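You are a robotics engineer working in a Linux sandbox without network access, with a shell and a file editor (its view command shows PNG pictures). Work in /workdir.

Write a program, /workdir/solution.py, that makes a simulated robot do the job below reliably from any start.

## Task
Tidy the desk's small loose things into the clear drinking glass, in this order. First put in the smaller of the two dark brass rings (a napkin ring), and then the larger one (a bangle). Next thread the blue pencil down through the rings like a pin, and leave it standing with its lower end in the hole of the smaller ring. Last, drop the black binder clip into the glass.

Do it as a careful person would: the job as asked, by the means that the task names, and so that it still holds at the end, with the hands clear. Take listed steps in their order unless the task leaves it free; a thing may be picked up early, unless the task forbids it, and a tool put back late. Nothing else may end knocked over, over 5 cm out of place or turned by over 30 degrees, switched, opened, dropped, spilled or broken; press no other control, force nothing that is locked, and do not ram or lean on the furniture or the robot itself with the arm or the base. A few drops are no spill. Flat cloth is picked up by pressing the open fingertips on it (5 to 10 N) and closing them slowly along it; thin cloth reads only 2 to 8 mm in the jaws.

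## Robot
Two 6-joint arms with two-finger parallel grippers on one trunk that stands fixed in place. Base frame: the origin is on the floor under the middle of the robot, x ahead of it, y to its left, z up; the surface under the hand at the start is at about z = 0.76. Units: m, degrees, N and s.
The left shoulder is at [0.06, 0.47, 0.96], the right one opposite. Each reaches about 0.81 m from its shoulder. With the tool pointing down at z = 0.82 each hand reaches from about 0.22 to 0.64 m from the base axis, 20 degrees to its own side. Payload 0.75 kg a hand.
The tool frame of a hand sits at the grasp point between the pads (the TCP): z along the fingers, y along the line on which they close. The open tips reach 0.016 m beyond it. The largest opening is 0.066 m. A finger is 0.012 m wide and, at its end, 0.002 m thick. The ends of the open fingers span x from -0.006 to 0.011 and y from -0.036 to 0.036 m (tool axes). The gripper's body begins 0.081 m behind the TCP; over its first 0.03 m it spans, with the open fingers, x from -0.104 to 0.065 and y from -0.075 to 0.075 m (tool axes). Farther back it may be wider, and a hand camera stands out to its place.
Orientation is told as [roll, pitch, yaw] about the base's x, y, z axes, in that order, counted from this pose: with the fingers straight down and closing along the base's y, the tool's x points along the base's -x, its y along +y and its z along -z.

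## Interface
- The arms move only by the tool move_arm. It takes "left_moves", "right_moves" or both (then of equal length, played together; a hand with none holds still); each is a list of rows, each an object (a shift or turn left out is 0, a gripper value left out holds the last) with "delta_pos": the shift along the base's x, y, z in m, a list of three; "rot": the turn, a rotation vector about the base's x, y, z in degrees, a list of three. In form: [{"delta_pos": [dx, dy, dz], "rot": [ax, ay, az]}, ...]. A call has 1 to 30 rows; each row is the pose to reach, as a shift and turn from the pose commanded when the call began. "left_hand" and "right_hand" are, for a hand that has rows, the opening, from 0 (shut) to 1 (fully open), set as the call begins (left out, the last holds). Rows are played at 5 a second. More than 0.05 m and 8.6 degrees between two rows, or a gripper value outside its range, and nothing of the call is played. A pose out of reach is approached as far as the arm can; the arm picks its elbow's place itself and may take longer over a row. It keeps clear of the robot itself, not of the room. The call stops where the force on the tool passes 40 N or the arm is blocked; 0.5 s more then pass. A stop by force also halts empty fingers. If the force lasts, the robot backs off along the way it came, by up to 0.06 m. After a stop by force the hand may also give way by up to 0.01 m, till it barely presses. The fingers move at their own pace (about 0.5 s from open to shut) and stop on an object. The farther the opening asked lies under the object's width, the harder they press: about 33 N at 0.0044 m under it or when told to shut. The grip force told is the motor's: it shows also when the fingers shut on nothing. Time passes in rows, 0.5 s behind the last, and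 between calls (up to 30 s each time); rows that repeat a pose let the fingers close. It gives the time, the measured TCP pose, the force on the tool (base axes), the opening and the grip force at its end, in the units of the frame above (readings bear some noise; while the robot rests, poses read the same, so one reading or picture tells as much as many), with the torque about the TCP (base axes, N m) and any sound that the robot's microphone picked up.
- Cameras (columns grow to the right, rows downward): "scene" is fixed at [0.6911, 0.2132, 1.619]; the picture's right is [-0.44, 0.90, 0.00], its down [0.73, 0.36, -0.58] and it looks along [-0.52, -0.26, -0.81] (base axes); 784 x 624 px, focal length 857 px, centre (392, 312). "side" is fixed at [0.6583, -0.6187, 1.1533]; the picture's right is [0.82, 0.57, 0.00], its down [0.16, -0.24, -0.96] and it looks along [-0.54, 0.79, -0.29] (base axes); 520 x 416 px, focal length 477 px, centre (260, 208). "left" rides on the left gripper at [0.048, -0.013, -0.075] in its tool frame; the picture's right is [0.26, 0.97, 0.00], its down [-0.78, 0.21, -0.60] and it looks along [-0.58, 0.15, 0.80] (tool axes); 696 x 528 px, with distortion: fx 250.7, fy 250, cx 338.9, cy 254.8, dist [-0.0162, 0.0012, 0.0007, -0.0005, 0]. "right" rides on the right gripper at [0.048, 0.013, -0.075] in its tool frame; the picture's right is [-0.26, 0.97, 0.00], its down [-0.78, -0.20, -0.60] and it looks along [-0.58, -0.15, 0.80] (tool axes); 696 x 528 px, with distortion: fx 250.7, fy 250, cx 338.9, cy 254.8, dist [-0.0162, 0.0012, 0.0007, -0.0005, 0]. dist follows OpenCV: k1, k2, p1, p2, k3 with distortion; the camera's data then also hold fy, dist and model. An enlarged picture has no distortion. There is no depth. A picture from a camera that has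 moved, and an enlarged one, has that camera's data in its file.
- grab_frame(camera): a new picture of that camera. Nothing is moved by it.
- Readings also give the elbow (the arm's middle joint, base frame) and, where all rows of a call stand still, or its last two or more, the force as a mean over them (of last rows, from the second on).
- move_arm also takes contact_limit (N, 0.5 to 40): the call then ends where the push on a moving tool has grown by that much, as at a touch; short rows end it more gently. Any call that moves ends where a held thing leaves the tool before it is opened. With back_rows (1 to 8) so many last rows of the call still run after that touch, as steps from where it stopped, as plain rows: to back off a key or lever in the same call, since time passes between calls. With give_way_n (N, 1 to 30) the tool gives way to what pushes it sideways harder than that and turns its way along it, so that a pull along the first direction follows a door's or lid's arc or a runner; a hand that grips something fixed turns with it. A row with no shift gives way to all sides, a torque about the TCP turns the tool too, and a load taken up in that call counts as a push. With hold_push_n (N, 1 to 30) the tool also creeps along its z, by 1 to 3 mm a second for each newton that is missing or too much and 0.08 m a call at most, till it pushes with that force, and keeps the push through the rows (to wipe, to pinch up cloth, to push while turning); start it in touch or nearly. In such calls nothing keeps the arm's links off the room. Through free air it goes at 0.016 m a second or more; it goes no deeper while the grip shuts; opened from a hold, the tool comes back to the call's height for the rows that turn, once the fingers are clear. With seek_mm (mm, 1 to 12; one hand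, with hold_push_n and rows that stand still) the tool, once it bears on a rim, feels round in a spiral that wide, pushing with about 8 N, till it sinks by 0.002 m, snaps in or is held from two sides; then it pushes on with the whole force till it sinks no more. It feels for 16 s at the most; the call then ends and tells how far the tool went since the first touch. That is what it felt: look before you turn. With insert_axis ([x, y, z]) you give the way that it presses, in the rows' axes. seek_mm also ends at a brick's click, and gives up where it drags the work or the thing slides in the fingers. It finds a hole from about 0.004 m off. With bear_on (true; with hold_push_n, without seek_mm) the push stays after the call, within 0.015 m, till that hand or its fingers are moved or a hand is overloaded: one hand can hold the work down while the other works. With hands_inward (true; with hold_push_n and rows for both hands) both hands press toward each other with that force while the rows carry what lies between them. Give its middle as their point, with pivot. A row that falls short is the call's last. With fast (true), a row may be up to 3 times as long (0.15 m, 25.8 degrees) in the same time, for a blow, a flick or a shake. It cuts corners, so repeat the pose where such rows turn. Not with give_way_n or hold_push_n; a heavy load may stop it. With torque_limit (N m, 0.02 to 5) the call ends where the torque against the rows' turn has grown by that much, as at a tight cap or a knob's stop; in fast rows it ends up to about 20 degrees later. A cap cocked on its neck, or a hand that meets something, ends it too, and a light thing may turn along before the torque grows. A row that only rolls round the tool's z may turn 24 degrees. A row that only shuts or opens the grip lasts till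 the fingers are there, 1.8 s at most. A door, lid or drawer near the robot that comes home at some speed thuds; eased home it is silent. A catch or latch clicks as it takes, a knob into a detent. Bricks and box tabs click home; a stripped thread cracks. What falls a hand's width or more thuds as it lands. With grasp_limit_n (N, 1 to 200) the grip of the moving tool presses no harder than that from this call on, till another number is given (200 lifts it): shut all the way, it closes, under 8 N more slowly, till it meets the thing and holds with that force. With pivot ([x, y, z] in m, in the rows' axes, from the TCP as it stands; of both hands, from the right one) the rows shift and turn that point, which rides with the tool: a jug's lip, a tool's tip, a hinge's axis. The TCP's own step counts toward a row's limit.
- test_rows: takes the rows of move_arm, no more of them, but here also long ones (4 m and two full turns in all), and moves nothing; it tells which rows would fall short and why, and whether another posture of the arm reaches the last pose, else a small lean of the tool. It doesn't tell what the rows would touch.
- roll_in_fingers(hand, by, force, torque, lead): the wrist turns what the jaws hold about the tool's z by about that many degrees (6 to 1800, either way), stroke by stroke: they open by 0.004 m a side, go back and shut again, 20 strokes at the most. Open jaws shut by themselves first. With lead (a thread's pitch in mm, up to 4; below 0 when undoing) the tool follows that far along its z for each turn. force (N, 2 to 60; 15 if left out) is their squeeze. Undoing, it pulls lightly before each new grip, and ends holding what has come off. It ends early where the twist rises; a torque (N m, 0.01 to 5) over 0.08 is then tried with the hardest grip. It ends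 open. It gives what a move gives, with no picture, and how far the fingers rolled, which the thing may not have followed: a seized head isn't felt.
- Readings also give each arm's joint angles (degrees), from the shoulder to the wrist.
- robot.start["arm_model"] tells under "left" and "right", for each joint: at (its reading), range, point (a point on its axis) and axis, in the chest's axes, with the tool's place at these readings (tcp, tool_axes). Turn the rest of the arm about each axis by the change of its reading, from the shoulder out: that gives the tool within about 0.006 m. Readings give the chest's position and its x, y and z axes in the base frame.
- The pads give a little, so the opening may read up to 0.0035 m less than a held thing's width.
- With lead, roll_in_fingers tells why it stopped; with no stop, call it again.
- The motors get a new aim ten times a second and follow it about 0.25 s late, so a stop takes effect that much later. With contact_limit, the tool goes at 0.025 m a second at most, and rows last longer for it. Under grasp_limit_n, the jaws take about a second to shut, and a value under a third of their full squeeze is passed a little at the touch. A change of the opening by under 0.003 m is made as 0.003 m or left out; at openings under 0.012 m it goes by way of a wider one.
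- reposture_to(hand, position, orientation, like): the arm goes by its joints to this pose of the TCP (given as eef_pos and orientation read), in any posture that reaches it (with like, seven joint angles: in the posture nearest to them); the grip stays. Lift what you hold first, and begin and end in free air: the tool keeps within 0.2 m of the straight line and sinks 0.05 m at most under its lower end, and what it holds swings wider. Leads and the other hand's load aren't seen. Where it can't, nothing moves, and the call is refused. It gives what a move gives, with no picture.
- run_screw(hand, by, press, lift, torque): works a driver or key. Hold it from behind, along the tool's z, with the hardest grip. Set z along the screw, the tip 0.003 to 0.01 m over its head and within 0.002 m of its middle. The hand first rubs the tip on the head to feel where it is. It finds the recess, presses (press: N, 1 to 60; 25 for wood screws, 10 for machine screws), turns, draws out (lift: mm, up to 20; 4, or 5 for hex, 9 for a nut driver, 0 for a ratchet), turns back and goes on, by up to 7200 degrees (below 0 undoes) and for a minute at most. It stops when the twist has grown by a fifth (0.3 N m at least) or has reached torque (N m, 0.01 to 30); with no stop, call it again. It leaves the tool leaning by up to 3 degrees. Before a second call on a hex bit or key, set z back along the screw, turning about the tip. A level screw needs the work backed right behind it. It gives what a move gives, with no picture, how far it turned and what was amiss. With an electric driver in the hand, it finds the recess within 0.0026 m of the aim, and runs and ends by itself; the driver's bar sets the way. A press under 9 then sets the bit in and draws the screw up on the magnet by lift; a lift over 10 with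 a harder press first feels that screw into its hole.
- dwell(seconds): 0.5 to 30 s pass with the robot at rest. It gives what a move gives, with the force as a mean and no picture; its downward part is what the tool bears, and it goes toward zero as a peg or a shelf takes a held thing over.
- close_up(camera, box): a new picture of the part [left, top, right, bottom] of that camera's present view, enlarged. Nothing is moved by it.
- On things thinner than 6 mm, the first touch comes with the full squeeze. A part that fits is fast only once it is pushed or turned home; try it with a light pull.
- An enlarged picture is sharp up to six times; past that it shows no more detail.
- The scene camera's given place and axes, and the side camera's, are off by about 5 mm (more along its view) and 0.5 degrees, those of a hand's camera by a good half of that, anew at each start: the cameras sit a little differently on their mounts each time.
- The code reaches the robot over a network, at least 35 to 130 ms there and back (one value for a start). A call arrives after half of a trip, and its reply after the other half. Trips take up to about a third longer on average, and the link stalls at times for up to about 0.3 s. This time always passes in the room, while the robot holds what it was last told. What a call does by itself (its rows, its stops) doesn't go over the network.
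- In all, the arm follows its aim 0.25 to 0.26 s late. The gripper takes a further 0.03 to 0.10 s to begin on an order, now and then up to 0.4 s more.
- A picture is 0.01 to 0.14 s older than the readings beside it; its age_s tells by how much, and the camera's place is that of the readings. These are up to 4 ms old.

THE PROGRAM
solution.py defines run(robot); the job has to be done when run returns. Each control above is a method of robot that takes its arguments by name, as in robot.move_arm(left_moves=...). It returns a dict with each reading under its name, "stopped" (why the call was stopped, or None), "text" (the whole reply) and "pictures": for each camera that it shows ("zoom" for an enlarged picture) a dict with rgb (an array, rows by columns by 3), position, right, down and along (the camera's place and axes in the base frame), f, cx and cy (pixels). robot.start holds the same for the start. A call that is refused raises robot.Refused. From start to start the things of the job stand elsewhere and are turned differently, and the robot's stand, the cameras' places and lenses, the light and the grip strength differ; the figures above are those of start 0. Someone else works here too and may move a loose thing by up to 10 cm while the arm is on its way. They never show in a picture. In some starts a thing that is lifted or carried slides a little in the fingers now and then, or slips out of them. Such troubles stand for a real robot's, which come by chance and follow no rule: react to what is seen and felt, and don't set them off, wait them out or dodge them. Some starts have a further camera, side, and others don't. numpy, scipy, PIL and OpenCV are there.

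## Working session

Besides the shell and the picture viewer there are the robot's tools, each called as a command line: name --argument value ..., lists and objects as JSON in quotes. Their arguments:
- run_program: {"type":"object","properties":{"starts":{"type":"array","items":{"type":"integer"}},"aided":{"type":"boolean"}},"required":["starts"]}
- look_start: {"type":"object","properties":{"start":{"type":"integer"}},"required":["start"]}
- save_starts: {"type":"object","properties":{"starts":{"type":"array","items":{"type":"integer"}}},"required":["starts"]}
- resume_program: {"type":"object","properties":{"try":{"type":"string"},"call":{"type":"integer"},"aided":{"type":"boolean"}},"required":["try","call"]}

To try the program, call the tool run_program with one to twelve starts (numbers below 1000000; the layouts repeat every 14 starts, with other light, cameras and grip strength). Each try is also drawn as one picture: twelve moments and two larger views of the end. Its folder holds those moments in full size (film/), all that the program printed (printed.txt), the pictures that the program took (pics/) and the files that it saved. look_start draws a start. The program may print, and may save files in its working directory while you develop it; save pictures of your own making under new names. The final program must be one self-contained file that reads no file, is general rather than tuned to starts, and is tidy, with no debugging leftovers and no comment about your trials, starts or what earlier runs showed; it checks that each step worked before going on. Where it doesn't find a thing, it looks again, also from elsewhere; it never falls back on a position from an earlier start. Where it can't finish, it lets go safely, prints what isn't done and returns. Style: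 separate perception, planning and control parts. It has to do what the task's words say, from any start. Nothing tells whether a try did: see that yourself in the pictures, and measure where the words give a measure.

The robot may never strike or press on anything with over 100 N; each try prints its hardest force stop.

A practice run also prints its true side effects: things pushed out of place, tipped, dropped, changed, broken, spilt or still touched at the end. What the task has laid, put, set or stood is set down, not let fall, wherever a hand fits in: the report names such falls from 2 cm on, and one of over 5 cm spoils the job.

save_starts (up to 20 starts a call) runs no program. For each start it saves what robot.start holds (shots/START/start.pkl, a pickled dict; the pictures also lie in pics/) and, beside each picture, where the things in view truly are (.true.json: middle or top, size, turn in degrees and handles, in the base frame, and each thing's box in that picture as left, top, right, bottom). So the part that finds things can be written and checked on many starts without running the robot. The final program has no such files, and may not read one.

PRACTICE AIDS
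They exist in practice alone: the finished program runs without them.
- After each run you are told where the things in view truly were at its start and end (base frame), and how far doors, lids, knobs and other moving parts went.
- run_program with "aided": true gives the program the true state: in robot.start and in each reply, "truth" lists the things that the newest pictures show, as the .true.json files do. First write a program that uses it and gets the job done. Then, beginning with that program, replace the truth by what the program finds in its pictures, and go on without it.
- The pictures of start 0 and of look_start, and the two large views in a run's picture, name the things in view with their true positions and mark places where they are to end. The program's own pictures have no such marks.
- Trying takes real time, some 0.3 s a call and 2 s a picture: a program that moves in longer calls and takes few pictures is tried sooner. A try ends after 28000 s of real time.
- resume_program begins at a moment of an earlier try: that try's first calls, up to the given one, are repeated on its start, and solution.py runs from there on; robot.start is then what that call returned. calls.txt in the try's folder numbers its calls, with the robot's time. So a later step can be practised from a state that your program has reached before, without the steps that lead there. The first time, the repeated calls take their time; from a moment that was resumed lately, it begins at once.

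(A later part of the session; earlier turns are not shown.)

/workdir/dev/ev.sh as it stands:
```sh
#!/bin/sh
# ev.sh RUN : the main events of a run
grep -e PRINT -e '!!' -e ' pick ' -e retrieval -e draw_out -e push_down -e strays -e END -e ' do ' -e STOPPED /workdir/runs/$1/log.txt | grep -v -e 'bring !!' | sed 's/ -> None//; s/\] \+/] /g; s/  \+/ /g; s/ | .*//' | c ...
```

run_program --starts '[53,67,46,42,65,39]' --aided true

```text
start 53: the program ran to its end; ended at 411 s after 275 calls; force stops 0; side effects: none; picture: runs/037_start53/film.png
truly, at the start (base frame, m): napkin ring middle [0.244, -0.046, 0.766], turned 95.0 degrees; tumbler middle [0.311, 0.097, 0.806], turned 107.0 degrees; brass bangle middle [0.439, -0.131, 0.766], turned 87.0 degrees; pencil middle [0.326, 0.197, 0.764], turned 21.0 degrees; binder clip middle [0.469, -0.027, 0.768], turned -43.0 degrees; letter middle [0.41, -0.345, 0.787], its own corners [[0.273, -0.268, 0.79], [0.301, -0.455, 0.77], [0.547, -0.422, 0.789], [0.518, -0.235, 0.766]], 100% lying open; stapled manual middle [0.425, -0.31, 0.763], turned -82.0 degrees; lid middle [0.575, 0.13, 0.844], turned -90.0 degrees; usb stick middle [0.54, -0.1, 0.764], turned -20.0 degrees; monitor middle [0.7, -0.115, 0.975], turned -88.0 degrees; lid middle [0.54, 0.07, 0.799], turned -90.0 degrees; vitamin bottle middle [0.575, 0.13, 0.804], turned -90.0 degrees; balm jar middle [0.54, 0.07, 0.781], turned -90.0 degrees; keyboard middle [0.445, -0.425, 0.778], turned -52.0 degrees; lid middle [0.67, 0.19, 0.879], turned -90.0 degrees; monitor power key middle [0.661, -0.342, 0.863], slid to -0.0 (shut 0.0, open 0.003)
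truly, at the end (base frame, m): napkin ring middle [0.312, 0.097, 0.778], turned 128.0 degrees; tumbler middle [0.311, 0.097, 0.806], turned 107.0 degrees; brass bangle middle [0.312, 0.098, 0.834], turned 107.0 degrees; pencil middle [0.291, 0.113, 0.849], turned -44.0 degrees; binder clip middle [0.304, 0.089, 0.837], turned 137.0 degrees; letter middle [0.41, -0.345, 0.787], its own corners [[0.273, -0.268, 0.79], [0.301, -0.455, 0.77], [0.547, -0.422, 0.789], [0.518, -0.235, 0.766]], 100% lying open; keyboard middle [0.445, -0.425, 0.778], turned -52.0 degrees; keyboard enter key middle [0.485, -0.472, 0.786], slid to -0.0 (shut 0.0, open 0.003); stapled manual middle [0.425, -0.31, 0.763], turned -82.0 degrees; file folder middle [0.47, 0.45, 0.764], turned -30.0 degrees; legal pad middle [0.37, -0.58, 0.763], turned 10.0 degrees; file folder middle [0.51, 0.426, 0.781], turned 14.0 degrees; stapled report middle [0.5, 0.42, 0.773], turned -70.0 degrees; letter middle [0.55, 0.42, 0.803], its own corners [[0.374, 0.413, 0.803], [0.513, 0.248, 0.803], [0.726, 0.427, 0.803], [0.588, 0.592, 0.803]], 100% lying open; stapled report middle [0.54, 0.42, 0.79], turned -30.0 degrees; file folder middle [0.55, 0.402, 0.798], turned 58.0 degrees
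truly, parts that move: monitor power key slides from 0 (shut) to 3 (open) mm: -0 at the start, -0 to -0 on the way, -0 at the end; keyboard enter key slides from 0 (shut) to 3 (open) mm: -0 at the start, -0 to -0 on the way, -0 at the end; keyboard print key slides from 0 (shut) to 3 (open) mm: -0 at the start, -0 to -0 on the way, -0 at the end

start 67: the program ran to its end; ended at 522 s after 361 calls; force stops 0; side effects: none; picture: runs/037_start67/film.png
truly, at the start (base frame, m): napkin ring middle [0.244, -0.046, 0.766], turned 95.0 degrees; tumbler middle [0.311, 0.097, 0.806], turned 107.0 degrees; brass bangle middle [0.439, -0.131, 0.766], turned 87.0 degrees; pencil middle [0.326, 0.197, 0.764], turned 21.0 degrees; binder clip middle [0.469, -0.027, 0.768], turned -43.0 degrees; lid middle [0.575, 0.13, 0.844], turned -90.0 degrees; lid middle [0.54, 0.07, 0.799], turned -90.0 degrees; vitamin bottle middle [0.575, 0.13, 0.804], turned -90.0 degrees; balm jar middle [0.54, 0.07, 0.781], turned -90.0 degrees; lid middle [0.67, 0.19, 0.879], turned -90.0 degrees; monitor middle [0.7, -0.115, 0.975], turned -88.0 degrees; letter middle [0.41, -0.345, 0.787], its own corners [[0.273, -0.268, 0.79], [0.301, -0.455, 0.77], [0.547, -0.422, 0.789], [0.518, -0.235, 0.766]], 100% lying open; stapled manual middle [0.425, -0.31, 0.763], turned -82.0 degrees; usb stick middle [0.54, -0.1, 0.764], turned -20.0 degrees; file folder middle [0.55, 0.402, 0.798], turned 58.0 degrees
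truly, at the end (base frame, m): tumbler middle [0.311, 0.097, 0.806], turned 107.0 degrees; brass bangle middle [0.311, 0.097, 0.836], turned -178.0 degrees; pencil middle [0.29, 0.099, 0.852], turned -26.0 degrees; binder clip middle [0.315, 0.099, 0.791], turned -117.0 degrees; letter middle [0.41, -0.345, 0.787], its own corners [[0.273, -0.268, 0.79], [0.301, -0.455, 0.77], [0.547, -0.422, 0.789], [0.518, -0.235, 0.766]], 100% lying open; keyboard middle [0.445, -0.425, 0.778], turned -52.0 degrees; keyboard enter key middle [0.485, -0.472, 0.786], slid to -0.0 (shut 0.0, open 0.003); stapled manual middle [0.425, -0.31, 0.763], turned -82.0 degrees; file folder middle [0.47, 0.45, 0.764], turned -30.0 degrees; legal pad middle [0.37, -0.58, 0.763], turned 10.0 degrees; file folder middle [0.51, 0.426, 0.781], turned 14.0 degrees; stapled report middle [0.5, 0.42, 0.773], turned -70.0 degrees; letter middle [0.55, 0.42, 0.803], its own corners [[0.374, 0.413, 0.803], [0.513, 0.248, 0.803], [0.726, 0.427, 0.803], [0.588, 0.592, 0.803]], 100% lying open; stapled report middle [0.54, 0.42, 0.79], turned -30.0 degrees; file folder middle [0.55, 0.402, 0.798], turned 58.0 degrees; keyboard print key middle [0.551, -0.463, 0.786], slid to -0.0 (shut 0.0, open 0.003)
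truly, parts that move: monitor power key slides from 0 (shut) to 3 (open) mm: -0 at the start, -0 to -0 on the way, -0 at the end; keyboard enter key slides from 0 (shut) to 3 (open) mm: -0 at the start, -0 to -0 on the way, -0 at the end; keyboard print key slides from 0 (shut) to 3 (open) mm: -0 at the start, -0 to -0 on the way, -0 at the end
the fingers missed the pencil
the fingers missed the pencil

start 46: the program ran to its end; ended at 367 s after 255 calls; force stops 0; side effects: none; picture: runs/037_start46/film.png
truly, at the start (base frame, m): napkin ring middle [0.333, -0.12, 0.766], turned -119.0 degrees; tumbler middle [0.33, 0.1, 0.806], turned -90.0 degrees; brass bangle middle [0.37, -0.009, 0.766], turned -115.0 degrees; pencil middle [0.314, 0.17, 0.764], turned 174.0 degrees; binder clip middle [0.472, -0.007, 0.768], turned 180.0 degrees; lid middle [0.575, 0.13, 0.844], turned -90.0 degrees; lid middle [0.54, 0.07, 0.799], turned -90.0 degrees; vitamin bottle middle [0.575, 0.13, 0.804], turned -90.0 degrees; letter middle [0.41, -0.345, 0.787], its own corners [[0.273, -0.268, 0.79], [0.301, -0.455, 0.77], [0.547, -0.422, 0.789], [0.518, -0.235, 0.766]], 100% lying open; stapled manual middle [0.425, -0.31, 0.763], turned -82.0 degrees; balm jar middle [0.54, 0.07, 0.781], turned -90.0 degrees; lid middle [0.67, 0.19, 0.879], turned -90.0 degrees; usb stick middle [0.54, -0.1, 0.764], turned -20.0 degrees; file folder middle [0.55, 0.402, 0.798], turned 58.0 degrees; monitor middle [0.7, -0.115, 0.975], turned -88.0 degrees; stapled report middle [0.5, 0.42, 0.773], turned -70.0 degrees
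truly, at the end (base frame, m): napkin ring middle [0.312, 0.089, 0.778], turned -113.0 degrees; tumbler middle [0.317, 0.094, 0.806], turned -86.0 degrees; brass bangle middle [0.317, 0.094, 0.834], turned 140.0 degrees; pencil middle [0.343, 0.082, 0.846], turned 172.0 degrees; binder clip middle [0.313, 0.112, 0.797], turned 41.0 degrees; letter middle [0.41, -0.345, 0.787], its own corners [[0.273, -0.268, 0.79], [0.301, -0.455, 0.77], [0.547, -0.422, 0.789], [0.518, -0.235, 0.766]], 100% lying open; keyboard middle [0.445, -0.425, 0.778], turned -52.0 degrees; keyboard enter key middle [0.486, -0.472, 0.786], slid to -0.0 (shut 0.0, open 0.003); file folder middle [0.47, 0.45, 0.764], turned -30.0 degrees; stapled manual middle [0.425, -0.31, 0.763], turned -82.0 degrees; legal pad middle [0.37, -0.58, 0.763], turned 10.0 degrees; file folder middle [0.51, 0.426, 0.781], turned 14.0 degrees; stapled report middle [0.5, 0.42, 0.773], turned -70.0 degrees; letter middle [0.55, 0.42, 0.803], its own corners [[0.374, 0.413, 0.803], [0.512, 0.248, 0.803], [0.726, 0.427, 0.803], [0.587, 0.592, 0.803]], 100% lying open; stapled report middle [0.54, 0.42, 0.79], turned -30.0 degrees; file folder middle [0.55, 0.402, 0.798], turned 58.0 degrees
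truly, parts that move: monitor power key slides from 0 (shut) to 3 (open) mm: -0 at the start, -0 to -0 on the way, -0 at the end; keyboard enter key slides from 0 (shut) to 3 (open) mm: -0 at the start, -0 to -0 on the way, -0 at the end; keyboard print key slides from 0 (shut) to 3 (open) mm: -0 at the start, -0 to -0 on the way, -0 at the end; keyboard sleep key slides from 0 (shut) to 3 (open) mm: -0 at the start, -0 to -0 on the way, -0 at the end

start 42: the program ran to its end; ended at 437 s after 290 calls; force stops 0; side effects: none; picture: runs/037_start42/film.png
truly, at the start (base frame, m): napkin ring middle [0.239, -0.02, 0.766], turned 6.0 degrees; tumbler middle [0.391, 0.005, 0.806], turned 66.0 degrees; brass bangle middle [0.275, -0.122, 0.766], turned 121.0 degrees; pencil middle [0.239, 0.182, 0.764], turned 73.0 degrees; binder clip middle [0.484, -0.068, 0.768], turned 14.0 degrees; lid middle [0.575, 0.03, 0.844], turned -90.0 degrees; lid middle [0.54, -0.03, 0.799], turned -90.0 degrees; usb stick middle [0.54, -0.2, 0.764], turned -20.0 degrees; balm jar middle [0.54, -0.03, 0.781], turned -90.0 degrees; vitamin bottle middle [0.575, 0.03, 0.804], turned -90.0 degrees; monitor middle [0.7, -0.215, 0.975], turned -88.0 degrees; file folder middle [0.55, 0.302, 0.798], turned 58.0 degrees; stapled report middle [0.5, 0.32, 0.773], turned -70.0 degrees; lid middle [0.67, 0.09, 0.879], turned -90.0 degrees; file folder middle [0.51, 0.326, 0.781], turned 14.0 degrees; letter middle [0.55, 0.32, 0.803], its own corners [[0.374, 0.313, 0.803], [0.512, 0.148, 0.803], [0.726, 0.327, 0.803], [0.587, 0.492, 0.803]], 100% lying open
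truly, at the end (base frame, m): napkin ring middle [0.388, 0.006, 0.778], turned -115.0 degrees; tumbler middle [0.391, 0.006, 0.806], turned 65.0 degrees; brass bangle middle [0.39, 0.006, 0.844], turned 0.0 degrees; pencil middle [0.384, -0.018, 0.851], turned 72.0 degrees; binder clip middle [0.395, 0.018, 0.795], turned 131.0 degrees; letter middle [0.41, -0.445, 0.787], its own corners [[0.273, -0.368, 0.79], [0.301, -0.555, 0.77], [0.547, -0.522, 0.789], [0.518, -0.335, 0.766]], 100% lying open; stapled manual middle [0.425, -0.41, 0.763], turned -82.0 degrees; keyboard middle [0.445, -0.525, 0.778], turned -52.0 degrees; file folder middle [0.47, 0.35, 0.764], turned -30.0 degrees; file folder middle [0.51, 0.326, 0.781], turned 14.0 degrees; keyboard enter key middle [0.486, -0.572, 0.786], slid to -0.0 (shut 0.0, open 0.003); stapled report middle [0.5, 0.32, 0.773], turned -70.0 degrees; letter middle [0.55, 0.32, 0.803], its own corners [[0.374, 0.313, 0.803], [0.512, 0.148, 0.803], [0.726, 0.327, 0.803], [0.587, 0.492, 0.803]], 100% lying open; stapled report middle [0.54, 0.32, 0.79], turned -30.0 degrees; file folder middle [0.55, 0.302, 0.798], turned 58.0 degrees; legal pad middle [0.37, -0.68, 0.763], turned 10.0 degrees
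truly, parts that move: keyboard enter key slides from 0 (shut) to 3 (open) mm: -0 at the start, -0 to -0 on the way, -0 at the end; keyboard print key slides from 0 (shut) to 3 (open) mm: -0 at the start, -0 to -0 on the way, -0 at the end; computer eject key slides from 0 (shut) to 3 (open) mm: -0 at the start, -0 to -0 on the way, -0 at the end
a move was stopped: stopped in row 3 (left hand): the held thing left the tool; the commanded pose is now the measured one

start 65: the program ran to its end; ended at 402 s after 249 calls; force stops 0; side effects: none; picture: runs/037_start65/film.png
truly, at the start (base frame, m): napkin ring middle [0.384, -0.01, 0.766], turned 152.0 degrees; tumbler middle [0.268, 0.086, 0.806], turned 3.0 degrees; brass bangle middle [0.329, -0.12, 0.766], turned -69.0 degrees; pencil middle [0.393, 0.192, 0.764], turned 176.0 degrees; binder clip middle [0.465, -0.085, 0.768], turned -78.0 degrees; lid middle [0.575, 0.13, 0.844], turned -90.0 degrees; lid middle [0.54, 0.07, 0.799], turned -90.0 degrees; balm jar middle [0.54, 0.07, 0.781], turned -90.0 degrees; vitamin bottle middle [0.575, 0.13, 0.804], turned -90.0 degrees; letter middle [0.41, -0.345, 0.787], its own corners [[0.273, -0.268, 0.79], [0.301, -0.455, 0.77], [0.547, -0.422, 0.789], [0.518, -0.235, 0.766]], 100% lying open; stapled manual middle [0.425, -0.31, 0.763], turned -82.0 degrees; monitor middle [0.7, -0.115, 0.975], turned -88.0 degrees; usb stick middle [0.54, -0.1, 0.764], turned -20.0 degrees; lid middle [0.67, 0.19, 0.879], turned -90.0 degrees
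truly, at the end (base frame, m): napkin ring middle [0.269, 0.08, 0.778], turned -48.0 degrees; tumbler middle [0.269, 0.086, 0.806], turned 4.0 degrees; brass bangle middle [0.27, 0.087, 0.834], turned 154.0 degrees; pencil middle [0.245, 0.1, 0.847], turned -50.0 degrees; binder clip middle [0.272, 0.087, 0.791], turned -145.0 degrees; letter middle [0.41, -0.345, 0.787], its own corners [[0.273, -0.268, 0.79], [0.301, -0.455, 0.77], [0.547, -0.422, 0.789], [0.518, -0.235, 0.766]], 100% lying open; keyboard middle [0.445, -0.425, 0.778], turned -52.0 degrees; keyboard enter key middle [0.486, -0.472, 0.786], slid to -0.0 (shut 0.0, open 0.003); file folder middle [0.47, 0.45, 0.764], turned -30.0 degrees; stapled manual middle [0.425, -0.31, 0.763], turned -82.0 degrees; legal pad middle [0.37, -0.58, 0.763], turned 10.0 degrees; file folder middle [0.51, 0.426, 0.781], turned 14.0 degrees; stapled report middle [0.5, 0.42, 0.773], turned -70.0 degrees; letter middle [0.55, 0.42, 0.803], its own corners [[0.374, 0.413, 0.803], [0.512, 0.248, 0.803], [0.726, 0.427, 0.803], [0.587, 0.592, 0.803]], 100% lying open; stapled report middle [0.54, 0.42, 0.79], turned -30.0 degrees; file folder middle [0.55, 0.402, 0.798], turned 58.0 degrees
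truly, parts that move: monitor power key slides from 0 (shut) to 3 (open) mm: -0 at the start, -0 to -0 on the way, -0 at the end; keyboard enter key slides from 0 (shut) to 3 (open) mm: -0 at the start, -0 to -0 on the way, -0 at the end; keyboard print key slides from 0 (shut) to 3 (open) mm: -0 at the start, -0 to -0 on the way, -0 at the end; keyboard sleep key slides from 0 (shut) to 3 (open) mm: -0 at the start, -0 to -0 on the way, -0 at the end; computer eject key slides from 0 (shut) to 3 (open) mm: -0 at the start, -0 to -0 on the way, -0 at the end
the fingers missed the napkin ring

start 39: the program ran to its end; ended at 391 s after 260 calls; force stops 0; side effects: none; picture: runs/037_start39/film.png
truly, at the start (base frame, m): napkin ring middle [0.244, -0.046, 0.766], turned 95.0 degrees; tumbler middle [0.311, 0.097, 0.806], turned 107.0 degrees; brass bangle middle [0.439, -0.131, 0.766], turned 87.0 degrees; pencil middle [0.326, 0.197, 0.764], turned 21.0 degrees; binder clip middle [0.469, -0.027, 0.768], turned -43.0 degrees; lid middle [0.575, 0.13, 0.844], turned -90.0 degrees; lid middle [0.54, 0.07, 0.799], turned -90.0 degrees; balm jar middle [0.54, 0.07, 0.781], turned -90.0 degrees; letter middle [0.41, -0.345, 0.787], its own corners [[0.273, -0.268, 0.79], [0.301, -0.455, 0.77], [0.547, -0.422, 0.789], [0.518, -0.235, 0.766]], 100% lying open; vitamin bottle middle [0.575, 0.13, 0.804], turned -90.0 degrees; stapled manual middle [0.425, -0.31, 0.763], turned -82.0 degrees; usb stick middle [0.54, -0.1, 0.764], turned -20.0 degrees; monitor middle [0.7, -0.115, 0.975], turned -88.0 degrees; lid middle [0.67, 0.19, 0.879], turned -90.0 degrees; keyboard middle [0.445, -0.425, 0.778], turned -52.0 degrees; ink bottle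 middle [0.67, 0.19, 0.821], turned -90.0 degrees
truly, at the end (base frame, m): napkin ring middle [0.312, 0.095, 0.778], turned -89.0 degrees; tumbler middle [0.311, 0.097, 0.806], turned 104.0 degrees; brass bangle middle [0.311, 0.097, 0.833], turned 128.0 degrees; pencil middle [0.282, 0.096, 0.848], turned -9.0 degrees; binder clip middle [0.321, 0.098, 0.8], turned -145.0 degrees; letter middle [0.41, -0.345, 0.787], its own corners [[0.273, -0.268, 0.79], [0.301, -0.455, 0.77], [0.547, -0.422, 0.789], [0.518, -0.235, 0.766]], 100% lying open; keyboard middle [0.445, -0.425, 0.778], turned -52.0 degrees; keyboard enter key middle [0.485, -0.472, 0.786], slid to -0.0 (shut 0.0, open 0.003); stapled manual middle [0.425, -0.31, 0.763], turned -82.0 degrees; file folder middle [0.47, 0.45, 0.764], turned -30.0 degrees; legal pad middle [0.37, -0.58, 0.763], turned 10.0 degrees; file folder middle [0.51, 0.426, 0.781], turned 14.0 degrees; stapled report middle [0.5, 0.42, 0.773], turned -70.0 degrees; letter middle [0.55, 0.42, 0.803], its own corners [[0.374, 0.413, 0.803], [0.513, 0.248, 0.803], [0.726, 0.427, 0.803], [0.588, 0.592, 0.803]], 100% lying open; stapled report middle [0.54, 0.42, 0.79], turned -30.0 degrees; file folder middle [0.55, 0.402, 0.798], turned 58.0 degrees
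truly, parts that move: monitor power key slides from 0 (shut) to 3 (open) mm: -0 at the start, -0 to -0 on the way, -0 at the end; keyboard enter key slides from 0 (shut) to 3 (open) mm: -0 at the start, -0 to -0 on the way, -0 at the end; keyboard print key slides from 0 (shut) to 3 (open) mm: -0 at the start, -0 to -0 on the way, -0 at the end; computer eject key slides from 0 (shut) to 3 (open) mm: -0 at the start, -0 to -0 on the way, -0 at the end
```

```bash
cd /workdir; for s in 53 67 46 42 65 39; do echo == $s; W=150 sh dev/ev.sh 037_start$s | grep -v -e ' do ' -e strays; grep -e fit_dropped -e ' release .*binder' runs/037_start$s/log.txt | cut -c1-150 | tail -5; done
```

```text
== 53
 46.5 pick [napkin ring] -> Pick(left G(napkin p0 r-90 b0.019 l0) yaw 260 c2.4 relay None) 
 105.1 pick [bangle] -> Pick(right G(bangle p0 r90 b0.029 l0) yaw 120 c0.3 relay None) 
 166.3 pick [pencil] -> Pick(left G(pencil p-10 r0 b0.035 l0) yaw 21 c11.0 relay Pose([0.42 0.1699 0.7775] yaw 90 p -10 cinf)) 
 218.8 pick [pencil] -> Pick(right G(pencil p-38 r180 b0.14 l0) yaw -90 c2.7 relay None) 
 321.0 pick [binder clip] -> Pick(right G(binder p20 r0 b0.001 l0) yaw 50 c10.5 relay None) 
 410.7 END [<glass [0.3146 0.1 0.851 ] [0. 0. 1.] s0.60> <napkin [0.3166 0.102 0.776 ] [-0.06 0.16 0.98] s0.54> <bangle [0.315 0.102 0.8334] [-0.36 -0
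 353.6 release [right G(binder p20 r0 b0.001 l0)] -> Pose([0.3005 0.0806 0.8732] yaw 220 p -40 c10.1) 
 401.1 fit_dropped_clip [[0.3146 0.1    0.772 ]] -> <binder [0.3206 0.097  0.844 ] [0. 0. 1.] s0.49> 
== 67
 46.7 pick [napkin ring] -> Pick(left G(napkin p0 r-90 b0.019 l0) yaw 190 c3.3 relay None) 
 108.7 pick [bangle] -> Pick(right G(bangle p10 r-90 b0.029 l0) yaw 290 c0.3 relay None) 
 161.9 pick [pencil] -> Pick(left G(pencil p-10 r0 b0.035 l0) yaw 20 c9.3 relay Pose([0.42 0.1699 0.7775] yaw 90 p -10 cinf)) 
 208.7 pick [pencil] -> Pick(right G(pencil p-30 r180 b0.14 l0) yaw -90 c1.9 relay None) 
 235.0 take !! Trouble the fingers missed the pencil 
 235.0 PRINT the fingers missed the pencil
 241.7 pick [pencil] -> Pick(right G(pencil p30 r0 b0.14 l0) yaw 91 c3.0 relay None) 
 268.1 take !! Trouble the fingers missed the pencil 
 268.1 PRINT the fingers missed the pencil
 274.8 pick [pencil] -> Pick(right G(pencil p-30 r180 b0.14 l0) yaw -90 c4.7 relay None) 
 372.9 pick [binder clip] -> Pick(right G(binder p0 r0 b0.001 l0) yaw 58 c9.0 relay Pose([ 0.2985 -0.08 0.7772] yaw 180 p 0 cinf)) 
 433.9 pick [binder clip] -> Pick(right G(binder p-20 r180 b0.001 l0) yaw 0 c2.7 relay None) 
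 521.6 END [<glass [0.3079 0.1002 0.851 ] [0. 0. 1.] s0.61> <napkin [0.3079 0.1002 0.7752] [0.03 0.08 1. ] s0.56> <bangle [0.3063 0.1002 0.8358] [ 0.2
 468.1 release [right G(binder p-20 r180 b0.001 l0)] -> Pose([0.3124 0.081  0.8737] yaw 110 p 60 c2.3) 
 511.1 fit_dropped_clip [[0.3079 0.1002 0.772 ]] -> <binder [0.2989 0.1152 0.784 ] [0. 0. 1.] s0.65> 
== 46
 45.7 pick [napkin ring] -> Pick(right G(napkin p-10 r90 b0.019 l0) yaw 180 c6.7 relay None) 
 106.6 pick [bangle] -> Pick(right G(bangle p10 r-90 b0.029 l0) yaw 150 c0.5 relay None) 
 164.1 pick [pencil] -> Pick(left G(pencil p30 r0 b0.14 l0) yaw 174 c15.2 relay None) 
 262.4 pick [binder clip] -> Pick(left G(binder p-10 r180 b0.001 l0) yaw -269 c13.7 relay None) 
 367.4 END [<glass [0.3122 0.0951 0.851 ] [0. 0. 1.] s0.69> <napkin [0.3054 0.0971 0.774 ] [ 0.03 -0.01 1. ] s0.54> <bangle [0.3114 0.0971 0.8362] [ 0
 298.6 release [left G(binder p-10 r180 b0.001 l0)] -> Pose([0.3045 0.0974 0.8732] yaw 340 p 60 c4.0) 
 313.8 release [left G(binder p-10 r180 b0.001 l0)] -> Pose([0.3333 0.1239 0.8732] yaw 340 p 60 c4.1) 
 323.4 release [left G(binder p-10 r180 b0.001 l0)] -> Pose([0.3334 0.1242 0.8732] yaw 340 p 60 c4.1) 
 358.6 fit_dropped_clip [[0.3122 0.0951 0.772 ]] -> <binder [0.3362 0.0981 0.835 ] [0. 0. 1.] s0.33> 
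== 42
 45.2 pick [napkin ring] -> Pick(left G(napkin p0 r90 b0.019 l0) yaw 180 c2.5 relay None) 
 112.3 pick [bangle] -> Pick(right G(bangle p10 r-90 b0.029 l0) yaw 170 c0.2 relay None) 
 175.6 pick [pencil] -> Pick(left G(pencil p0 r180 b0.035 l0) yaw -106 c13.0 relay Pose([0.3 0.1175 0.7772] yaw 90 p 0 cinf)) 
 198.8 STOPPED call 128 stopped in row 3 (left hand): the held thing left the tool; the commanded pose is now the measured one
 200.7 take !! Trouble a move was stopped: stopped in row 3 (left hand): the held thing left the tool; the commanded pose is now the measured one 
 200.7 PRINT a move was stopped: stopped in row 3 (left hand): the held thing left the tool; the commanded pose is now the measured one
 212.1 pick [pencil] -> Pick(left G(pencil p0 r0 b0.035 l0) yaw 73 c11.1 relay Pose([ 0.26 -0.0475 0.7772] yaw 270 p 0 cinf)) 
 266.0 pick [pencil] -> Pick(left G(pencil p-10 r180 b0.14 l0) yaw -270 c2.5 relay None) 
 361.6 pick [binder clip] -> Pick(right G(binder p-20 r180 b0.001 l0) yaw -72 c18.0 relay None) 
 436.6 END [<glass [0.394 0.0092 0.851 ] [0. 0. 1.] s0.72> <napkin [0.3908 0.012 0.7772] [-0.03 0.07 1. ] s0.60> <bangle [0.394 0.0112 0.8438] [ 0.37 
 393.5 release [right G(binder p-20 r180 b0.001 l0)] -> Pose([0.3973 0.0139 0.8764] yaw 340 p 40 c13.6) 
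 427.1 fit_dropped_clip [[0.394  0.0092 0.772 ]] -> <binder [0.379  0.0272 0.805 ] [0. 0. 1.] s0.51> 
== 65
 47.8 pick [napkin ring] -> Pick(right G(napkin p0 r90 b0.019 l0) yaw 350 c2.0 relay None) 
 73.0 take !! Trouble the fingers missed the napkin ring 
 73.0 PRINT the fingers missed the napkin ring
 78.9 pick [napkin ring] -> Pick(right G(napkin p0 r-90 b0.019 l0) yaw 180 c2.1 relay None) 
 145.9 pick [bangle] -> Pick(right G(bangle p0 r90 b0.029 l0) yaw 280 c0.1 relay None) 
 208.2 pick [pencil] -> Pick(left G(pencil p0 r0 b0.14 l0) yaw 176 c1.0 relay None) 
 308.7 pick [binder clip] -> Pick(right G(binder p-20 r180 b0.001 l0) yaw -165 c4.1 relay None) 
 401.6 END [<glass [0.2614 0.0833 0.851 ] [0. 0. 1.] s0.75> <napkin [0.2606 0.0853 0.776 ] [-0.03 0.01 1. ] s0.52> <bangle [0.2606 0.0873 0.833 ] [-0.
 345.3 release [right G(binder p-20 r180 b0.001 l0)] -> Pose([0.269  0.0711 0.8737] yaw 110 p 60 c3.8) 
 390.7 fit_dropped_clip [[0.2614 0.0833 0.772 ]] -> <binder [0.2674 0.0713 0.784 ] [0. 0. 1.] s0.33> 
== 39
 46.8 pick [napkin ring] -> Pick(left G(napkin p0 r-90 b0.019 l0) yaw 270 c2.3 relay None) 
 112.9 pick [bangle] -> Pick(right G(bangle p0 r90 b0.029 l0) yaw 140 c0.4 relay None) 
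 174.4 pick [pencil] -> Pick(left G(pencil p-10 r0 b0.035 l0) yaw 21 c10.2 relay Pose([0.42 0.1699 0.7775] yaw 90 p -10 cinf)) 
 220.4 pick [pencil] -> Pick(right G(pencil p-38 r180 b0.14 l0) yaw -90 c2.3 relay None) 
 311.7 pick [binder clip] -> Pick(right G(binder p30 r0 b0.001 l0) yaw 48 c7.2 relay None) 
 391.1 END [<glass [0.309 0.0971 0.851 ] [0. 0. 1.] s0.67> <napkin [0.3058 0.1019 0.7796] [0.06 0.07 1. ] s0.51> <bangle [0.3062 0.0983 0.833 ] [-0.05
 343.1 release [right G(binder p30 r0 b0.001 l0)] -> Pose([0.3161 0.0849 0.8639] yaw 300 p -40 c3.5) 
 382.9 fit_dropped_clip [[0.309  0.0971 0.772 ]] -> <binder [0.306  0.1151 0.787 ] [0. 0. 1.] s0.36> 
```

```bash
cd /workdir; cat dev/lg.sh; X='low|align|trim' W=175 sh dev/lg.sh 037_start67 205 300 | head -90
```

```text
#!/bin/sh
# lg.sh RUN FROM TO : filtered log between two clock times
awk -v a=${2:-0} -v b=${3:-9999} '$1+0>=a && $1+0<=b' /workdir/runs/$1/log.txt | grep -v -e 'joints allow' -e ' trim ' -e '  low ' -e 'zzzz' | grep -v -e "${X:-zzzz}" | sed 's/ -> None//; s/\] \+/] /g; s/  \+/ /g' | cut -c1-${W:-170}
 208.7 travel [left [0.3 0.42 1.06] yaw 0 p 0] | [0.3011 0.4189 1.0637] gap 0.0283 F [13. -4. 5.]
 208.7 TRUE pencil [0.419, 0.11, 0.764] 90.0 0
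 208.7 pic 22 scene call 147
 208.7 glass_moved [] -> False 
 208.7 glance [] 
 208.7 pencil_line [] -> <pencil [0.306 0.0962 0.7752] [ 0.07 -0.03 -1. ] s0.01> 
 208.7 pick [pencil] -> Pick(right G(pencil p-30 r180 b0.14 l0) yaw -90 c1.9 relay None) 
 219.3 travel [right [ 0.42 -0.0052 0.872 ] yaw 270 p -30 0.0280] | [ 0.4213 -0.006 0.8716] gap 0.0280 F [-14. -16. 1.]
 219.3 pic 23 right call 150
 219.3 thing [right pencil] -> <pencil [0.4134 0.1988 0.764 ] [-0.02 1. 0. ] s0.56> 
 220.7 TRUE binder clip [0.421, -0.064, 0.768] -39.0 0
 220.7 pic 24 right call 152
 220.7 thing [right pencil] -> <pencil [0.414 0.1971 0.764 ] [-0.03 1. 0. ] s0.54> 
 220.7 TRUE binder clip [0.399, -0.081, 0.768] -39.0 0
 220.7 pic 25 scene call 153
 220.7 glass_moved [] -> False 
 230.2 feel [] -> True | [0.4202 0.0478 0.7715] gap 0.0280 F [10. 12. -2.]
 233.8 grip [0.0000] | [0.421 0.05 0.7792] gap 0.0000 F [11. 12. -1.]
 235.0 grip [0.0280] | [0.4205 0.05 0.7793] gap 0.0280 F [-5. -4. -0.]
 235.0 take !! Trouble the fingers missed the pencil 
 235.0 bring !! Trouble the fingers missed the pencil 
 235.0 PRINT the fingers missed the pencil
 241.7 travel [right [ 0.3 -0.42 1.06] yaw 0 p 0] | [ 0.3016 -0.4202 1.0618] gap 0.0280 F [12. 4. 4.]
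 241.7 TRUE pencil [0.421, 0.11, 0.764] 90.0 0
 241.7 pic 26 scene call 172
 241.7 glass_moved [] -> False 
 241.7 glance [] 
 241.7 pencil_line [] -> <pencil [0.306 0.0962 0.7752] [ 0.03 -0.07 -1. ] s0.01> 
 241.7 pick [pencil] -> Pick(right G(pencil p30 r0 b0.14 l0) yaw 91 c3.0 relay None) 
 252.3 travel [right [ 0.4192 -0.0037 0.8745] yaw 91 p 30 0.0280] | [ 0.4175 -0.0038 0.8718] gap 0.0280 F [-14. -15. 1.]
 252.3 pic 27 right call 175
 252.3 thing [right pencil] -> <pencil [0.4184 0.195 0.764 ] [-0. 1. 0.] s0.74> 
 253.7 pic 28 right call 177
 253.7 thing [right pencil] -> <pencil [0.4183 0.1934 0.764 ] [0. 1. 0.] s0.74> 
 253.7 pic 29 scene call 178
 253.7 glass_moved [] -> False 
 263.4 feel [] -> True | [0.42 0.0488 0.7745] gap 0.0280 F [16. 20. -3.]
 266.9 grip [0.0000] | [0.422 0.0501 0.7826] gap 0.0000 F [-7. -7. 0.]
 268.1 grip [0.0280] | [0.4224 0.0503 0.7823] gap 0.0280 F [4. 4. 0.]
 268.1 take !! Trouble the fingers missed the pencil 
 268.1 bring !! Trouble the fingers missed the pencil 
 268.1 PRINT the fingers missed the pencil
 274.8 travel [right [ 0.3 -0.42 1.06] yaw 0 p 0] | [ 0.2992 -0.4217 1.0615] gap 0.0280 F [11. 4. 6.]
 274.8 TRUE pencil [0.422, 0.111, 0.764] 90.0 0
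 274.8 pic 30 scene call 197
 274.8 glass_moved [] -> False 
 274.8 glance [] 
 274.8 pencil_line [] -> <pencil [0.306 0.0962 0.7752] [ 0.03 -0.07 -1. ] s0.01> 
 274.8 pick [pencil] -> Pick(right G(pencil p-30 r180 b0.14 l0) yaw -90 c4.7 relay None) 
 284.7 travel [right [ 0.4181 -0.0118 0.872 ] yaw 270 p -30 0.0280] | [ 0.4196 -0.0143 0.8697] gap 0.0280 F [-14. -15. 1.]
 284.7 pic 31 right call 200
 284.7 thing [right pencil] -> <pencil [0.416 0.1995 0.764 ] [-0.02 1. 0. ] s0.53> 
 286.4 pic 32 right call 202
 286.4 thing [right pencil] -> <pencil [0.4173 0.1985 0.764 ] [-0.02 1. 0. ] s0.53> 
 286.4 pic 33 scene call 203
 286.4 glass_moved [] -> False 
 297.8 feel [] -> True | [0.4248 0.0497 0.7711] gap 0.0283 F [3. 1. 1.]
```

```bash
cd /workdir; X='align|trim' W=175 sh dev/lg.sh 037_start65 55 74 | head -50
```

```text
 56.3 travel [right [ 0.3759 -0.0305 0.8872] yaw 350 p 0 0.0320] | [ 0.3747 -0.0322 0.8842] gap 0.0321 F [-15. -21. -2.]
 56.3 pic 1 right call 18
 56.3 thing [right napkin ring] -> <napkin [ 0.3857 -0.0143 0.7642] [0. 0. 1.] s0.78> 
 57.8 pic 2 right call 20
 57.8 thing [right napkin ring] -> <napkin [ 0.3877 -0.0149 0.7645] [0. 0. 1.] s0.78> 
 57.8 pic 3 scene call 21
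 57.8 glass_moved [] -> False 
 67.3 feel [] -> True | [ 0.3889 -0.0295 0.7809] gap 0.0321 F [-13. -17. 1.]
 71.3 grip [0.0000] | [ 0.3897 -0.0333 0.7899] gap 0.0000 F [ 2. 3. -2.]
 73.0 grip [0.0320] | [ 0.3898 -0.0332 0.7899] gap 0.0321 F [7. 9. 1.]
 73.0 take !! Trouble the fingers missed the napkin ring 
 73.0 bring !! Trouble the fingers missed the napkin ring 
 73.0 PRINT the fingers missed the napkin ring
```

```bash
cd /workdir; awk '$1+0>=226 && $1+0<=235' runs/037_start67/log.txt | cut -c1-170 | sed 's/  \+/ /g'; echo; awk '$1+0>=260 && $1+0<=267' runs/037_start67/log.txt | cut -c1-170| sed 's/  \+/ /g'; echo; awk '$1+0>=63 && $1+0<=72' runs/037_start65/log.txt | cut -c1-170| sed 's/  \+/ /g'; cat src/40_control.py
```

```text
 226.2 low [0.4175 0.0461 0.7822] F [-10. -10. 4.] lag [-0.56 1.07 -1.88 2.01 -0.03 -1.72] slack [-1. 1. -1. 1. -1. -1.]
 227.0 low [0.4174 0.046 0.7775] F [-10. -12. 4.] lag [-0.56 1.08 -1.88 2.05 -0.01 -1.73] slack [-1. 1. -1. 1. -1. -1.]
 227.8 low [0.4174 0.0452 0.7718] F [-16. -19. 5.] lag [-0.45 0.8 -1.72 2.08 -0.17 -1.73] slack [-0.9 1. -1. 1. -1. -1. ]
 228.6 low [0.419 0.0465 0.7716] F [-16. -19. 8.] lag [-0.4 1.09 -1.48 2.09 -0.28 -1.77] slack [-0.7 1. -1. 1. -1. -1. ]
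 229.3 low [0.4203 0.0472 0.7711] F [ 8. 6. 11.] lag [-0.11 1.49 -1.17 1.45 0.23 -1.29] slack [-0.3 1. 1. 1. -1. -1. ]
 230.2 low [0.4202 0.0478 0.7715] F [10. 12. -2.] lag [-0.45 -0.13 -1.59 1.77 0.16 -1.89] slack [0. 0. 0. 0. 0. 0.]
 230.2 feel [] -> True | [0.4202 0.0478 0.7715] gap 0.0280 F [10. 12. -2.]
 231.0 low [0.4198 0.0477 0.7712] F [ 0. -1. -4.] lag [-0.53 -0.05 -2.39 1.78 1.64 -1.63] slack [ 0.1 -0. -1. -0.4 1. 1. ]
 231.8 low [0.4161 0.0456 0.7718] F [ -9. -10. -4.] lag [-0.54 -0.07 -2.53 1.68 1.1 -1.69] slack [ 0. -0. -1. -0.9 1. 1. ]
 232.6 low [0.4176 0.0477 0.7757] F [-11. -12. 1.] lag [-0.43 -0.06 -1.81 1.56 -0.08 -1.55] slack [ 0.1 -0. -1. -1. -1. 1. ]
 232.6 trim [[0.4179 0.047 0.7727]] -> None | [0.4176 0.0477 0.7757] gap 0.0280 F [-11. -12. 1.]
 233.8 grip [0.0000] -> None | [0.421 0.05 0.7792] gap 0.0000 F [11. 12. -1.]
 235.0 grip [0.0280] -> None | [0.4205 0.05 0.7793] gap 0.0280 F [-5. -4. -0.]
 235.0 take !! Trouble the fingers missed the pencil 
 235.0 bring !! Trouble the fingers missed the pencil 
 235.0 PRINT the fingers missed the pencil
 235.0 TEXT ["right joints allow a turn about the tool's z of: [140.0, -200.0]"]

 260.1 low [0.4203 0.0489 0.7825] F [-1. 0. 5.] lag [ 0.21 0.44 -0.52 -1.2 -1.17 0.77] slack [-1. 1. -0.3 1. -1. -1. ]
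 261.0 low [0.4194 0.0474 0.7755] F [-15. -16. 4.] lag [ 0.23 0.14 -0.46 -1.05 -1.46 0.67] slack [-0.9 1. -0.2 1. -1. -1. ]
 261.0 TEXT ["right joints allow a turn about the tool's z of: [230.0, -110.0]"]
 261.8 low [0.4196 0.0483 0.7747] F [-5. -7. 6.] lag [ 0.37 0.59 -0.99 -1.47 -1.4 1.16] slack [-0.7 1. -1. 1. -1. -1. ]
 262.6 low [0.4203 0.0487 0.7746] F [ -8. -11. 10.] lag [ 0.39 0.98 -1.16 -1.56 -1.41 1.09] slack [-0.6 1. -1. 1. -1. -1. ]
 263.4 low [0.42 0.0488 0.7745] F [16. 20. -3.] lag [ 0.22 -0.75 -0.65 -1.29 -0.88 0.81] slack [0. 0. 0. 0. 0. 0.]
 263.4 feel [] -> True | [0.42 0.0488 0.7745] gap 0.0280 F [16. 20. -3.]
 264.2 low [0.4179 0.0472 0.7746] F [ 0. 2. -2.] lag [ 0.22 -0.78 -1.26 -1.57 -0.43 1.52] slack [-0.5 -0. -1. -0.4 1. 0.9]
 265.0 low [0.4171 0.0464 0.7749] F [-7. -9. -3.] lag [ 0.2 -0.68 -1.39 -1.62 -0.71 1.59] slack [-0.6 -0. -1. -0.6 1. 1. ]
 265.8 low [0.421 0.0485 0.7796] F [-12. -14. 0.] lag [ 0.26 -0.77 -0.47 -1.06 -1.58 0.75] slack [-0.3 -0. -1. -0.8 -1. 1. ]
 265.8 trim [[0.4181 0.0475 0.7757]] -> None | [0.421 0.0485 0.7796] gap 0.0280 F [-12. -14. 0.]
 266.9 grip [0.0000] -> None | [0.422 0.0501 0.7826] gap 0.0000 F [-7. -7. 0.]

 63.1 low [ 0.3871 -0.0327 0.7881] F [-4. -6. 4.] lag [ 0.04 1.69 -2.68 0.02 1.54 0.05] slack [-0.2 1. 1. 0.7 -1. 0.1]
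 64.0 low [ 0.3868 -0.0332 0.7841] F [-1. -2. 5.] lag [ 0.04 1.67 -2.59 -0.01 1.18 0.12] slack [-0.2 1. 1. 0.6 -1. 0.5]
 64.8 low [ 0.3863 -0.0341 0.7788] F [ -8. -11. 3.] lag [ 0.04 1.47 -2.56 -0.03 0.95 0.19] slack [-0.2 1. 1. 0.5 -1. 0.8]
 65.6 low [ 0.3866 -0.0329 0.7776] F [-10. -12. 8.] lag [ 0.05 1.65 -2.8 -0.04 0.91 0.25] slack [-0.1 1. -0.3 0.4 -1. 1. ]
 66.5 low [ 0.3876 -0.0315 0.7771] F [-11. -14. 14.] lag [ 0.03 1.96 -2.62 -0.16 0.7 0.47] slack [-0.2 1. -0.4 0.3 -1. 1. ]
 67.3 low [ 0.3889 -0.0295 0.7809] F [-13. -17. 1.] lag [-0.04 0.41 -2.08 0.04 0.95 0.04] slack [0. 0. 0. 0. 0. 0.]
 67.3 feel [] -> True | [ 0.3889 -0.0295 0.7809] gap 0.0321 F [-13. -17. 1.]
 68.2 low [ 0.3868 -0.0334 0.7778] F [17. 24. -6.] lag [-0.26 -1.62 -1.02 0.08 0.55 -0.04] slack [-1. -1. 1. -0.3 -1. -0.3]
 69.0 low [ 0.3863 -0.0345 0.7816] F [ 0. 0. -8.] lag [-0.2 -1.23 -2.38 0.09 1.45 -0.2 ] slack [-1. -1. -1. -0.3 1. -1. ]
 69.9 low [ 0.3871 -0.0341 0.7836] F [-4. -5. -6.] lag [-0.22 -1.12 -2.19 0.08 1.17 -0.23] slack [-1. -1. -1. -0.3 0.6 -1. ]
 69.9 trim [[ 0.3869 -0.0341 0.7821]] -> None | [ 0.3871 -0.0341 0.7836] gap 0.0321 F [-4. -5. -6.]
 71.3 grip [0.0000] -> None | [ 0.3897 -0.0333 0.7899] gap 0.0000 F [ 2. 3. -2.]

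# ======================================================================================
# Control
# ======================================================================================


class Trouble(Exception):
    """A step did not work out."""


class Arm:
    """Moves one arm, and makes up for the play that friction leaves in its joints."""

    PLAY = np.array([0.11, 1.0, 0.3, 0.11, 0.11, 0.12])
    ROWS_PER_CALL = 30
    FRICTION = 9.5

    def __init__(self, rig, side):
        self.rig, self.side = rig, side
        start = rig.reading
        self.kin = Kinematics(start["arm_model"][side], start["chest position"])
        self.forget_command()

    def forget_command(self):
        self.command = self.q
        self.slack = np.zeros(6)

    def read(self, name):
        return self.rig.reading[f"{self.side}_{name}"]

    @property
    def q(self):
        return self.kin.from_reading(self.read("joint angles"))

    @property
    def told_pose(self):
        axes = Rotation.from_euler("xyz", self.read("orientation"), degrees=True).as_matrix() @ TOOL_DOWN
        return np.array(self.read("eef_pos")), axes

    @property
    def pos(self):
        return self.kin.corrected(*self.told_pose)[0]

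    @property
    def axes(self):
        return self.kin.corrected(*self.told_pose)[1]

    @property
    def gap(self):
        return self.read("finger_gap")

    @property
    def droop(self):
        """How far the joints lag behind their command, beyond what friction accounts for."""
        return self.command - self.q - self.slack * self.play(self.q)

    def on_own_side(self, place):
        """A place that is given for the left arm, mirrored for the right one."""
        return np.array(place) * [1, np.sign(self.kin.shoulder[1]), 1]

    def play(self, q):
        """Half the width of each joint's dead band; the shoulder's grows with its load."""
        reach = norm((self.kin.chain(q)[1] - self.kin.shoulder)[:2])
        return self.PLAY + np.array([0, 0.9 * max(reach - 0.35, 0), 0, 0, 0, 0])

    def send(self, rows, gap=None):
        """Play rows of shifts and turns; a move that is refused or stopped is a trouble."""
        options = {f"{self.side}_moves": [{"delta_pos": shift.tolist(), "rot": spin.tolist()} for shift, spin in rows]}
        if gap is not None:
            options[f"{self.side}_hand"] = float(np.clip(gap / FULL_GAP, 0, 1))
        try:
            self.rig.reading = self.rig.robot.move_arm(**options)
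        except self.rig.robot.Refused as refusal:
            raise Trouble(f"a move was refused: {refusal}") from refusal
        if self.rig.reading["stopped"]:
            self.forget_command()
            raise Trouble(f"a move was stopped: {self.rig.reading['stopped']}")

    def drive(self, aims, gap=None):
        """Command a list of joint angles, in rows that are short enough."""
        commands = [self.command]
        for aim in aims:
            pos, axes = self.kin.chain([commands[-1], aim])[2:]
            parts = 1 + int(max(norm(pos[1] - pos[0]) / 0.047, norm(turn_between(*axes)) / 8.2))
            commands.extend(np.linspace(commands[-1], aim, parts + 1)[1:])
        for first in range(0, len(commands) - 1, self.ROWS_PER_CALL):
            part = commands[first:first + self.ROWS_PER_CALL + 1]
            pos, axes = self.kin.chain(part)[2:]
            self.send([(p - pos[0], turn_between(axes[0], a)) for p, a in zip(pos[1:], axes[1:])], gap)
            self.command = part[-1]
            if norm(self.told_pose[0] - pos[-1]) > 0.06:
                self.forget_command()
                raise Trouble("the arm fell short")

    def follow(self, path, gap=None):
        """Go through a list of joint angles; a joint that reverses is first taken across its dead band."""
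        before, droop, aims = self.q, self.droop, []
        for q in path:
            self.slack = np.clip(self.slack + (q - before) / 0.1, -1, 1)
            aims.append(q + droop + self.slack * self.play(q))
            before = q
        self.drive(aims, gap)

    def line(self, pos, axes=None, step=0.02, gap=None):
        """Move the TCP along a straight line."""
        q = self.q
        from_pos, from_axes = self.kin.pose(q)
        shift = pos - self.pos
        spin = np.zeros(3) if axes is None else turn_between(self.axes, axes)
        count = int(max(norm(shift) / step, norm(spin) / 5)) + 1
        share = np.linspace(0, 1, count + 1)[1:, None]
        self.follow(self.kin.joints(from_pos + share * shift, turn(share * spin) @ from_axes), gap)

    def trim(self, pos, within=0.0008, tries=3):
        """Take out a small error of position with the joints that have little play."""
        for _ in range(tries):
            error = pos - self.pos
            if not within < norm(error) < 0.02:
                return
            q = self.q
            shift, spin = self.kin.jacobian(q)
            with_shoulder = norm(error) > 0.005
            reluctance = np.diag([0.1, 0.1 if with_shoulder else 10, 0.1, 0.2, 0.1, 0.1])
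            system = np.vstack([1000 * shift, (2.0 if with_shoulder else 0.3) * spin, reluctance])
            change = np.linalg.lstsq(system, np.r_[1000 * error, np.zeros(9)], rcond=None)[0]
            self.follow([q + change])

    def feel(self, places, push=0.0, step=0.004):
        """Go down through some places in short steps; tells whether the hand came to bear on something first.

        That takes a force beyond friction and a given push; the more, the better the hand still gets on.
        It then stops pressing: each joint is told to stay where it is, with the droop that it has in free air.
        """
        droop = self.droop
        for place in places:
            for _ in range(int(norm(place - self.pos) / step) + 3):
                before, left = self.pos, norm(place - self.pos)
                if left < 0.002:
                    break
                self.line(before + min(step / left, 1) * (place - before))
                headway = np.clip((left - norm(place - self.pos)) / step, 0, 1)
                if self.read("wrist_force")[2] > self.FRICTION + push + 5 * headway:
                    self.slack = np.zeros(6)
                    self.drive([self.q + droop])
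                    return True
        return False

    def rise(self, height):
        self.line(self.kin.within_reach(self.pos + height * UP, self.axes), step=0.012)

    def grip(self, gap):
        self.send([(np.zeros(3), np.zeros(3))] * 2, gap)


class Rig:
    """The robot, its newest readings and its two arms."""

    def __init__(self, robot):
        self.robot = robot
        self.reading = robot.start
        self.arms = {side: Arm(self, side) for side in ("left", "right")}

    def other(self, arm):
        return next(other for other in self.arms.values() if other is not arm)
```

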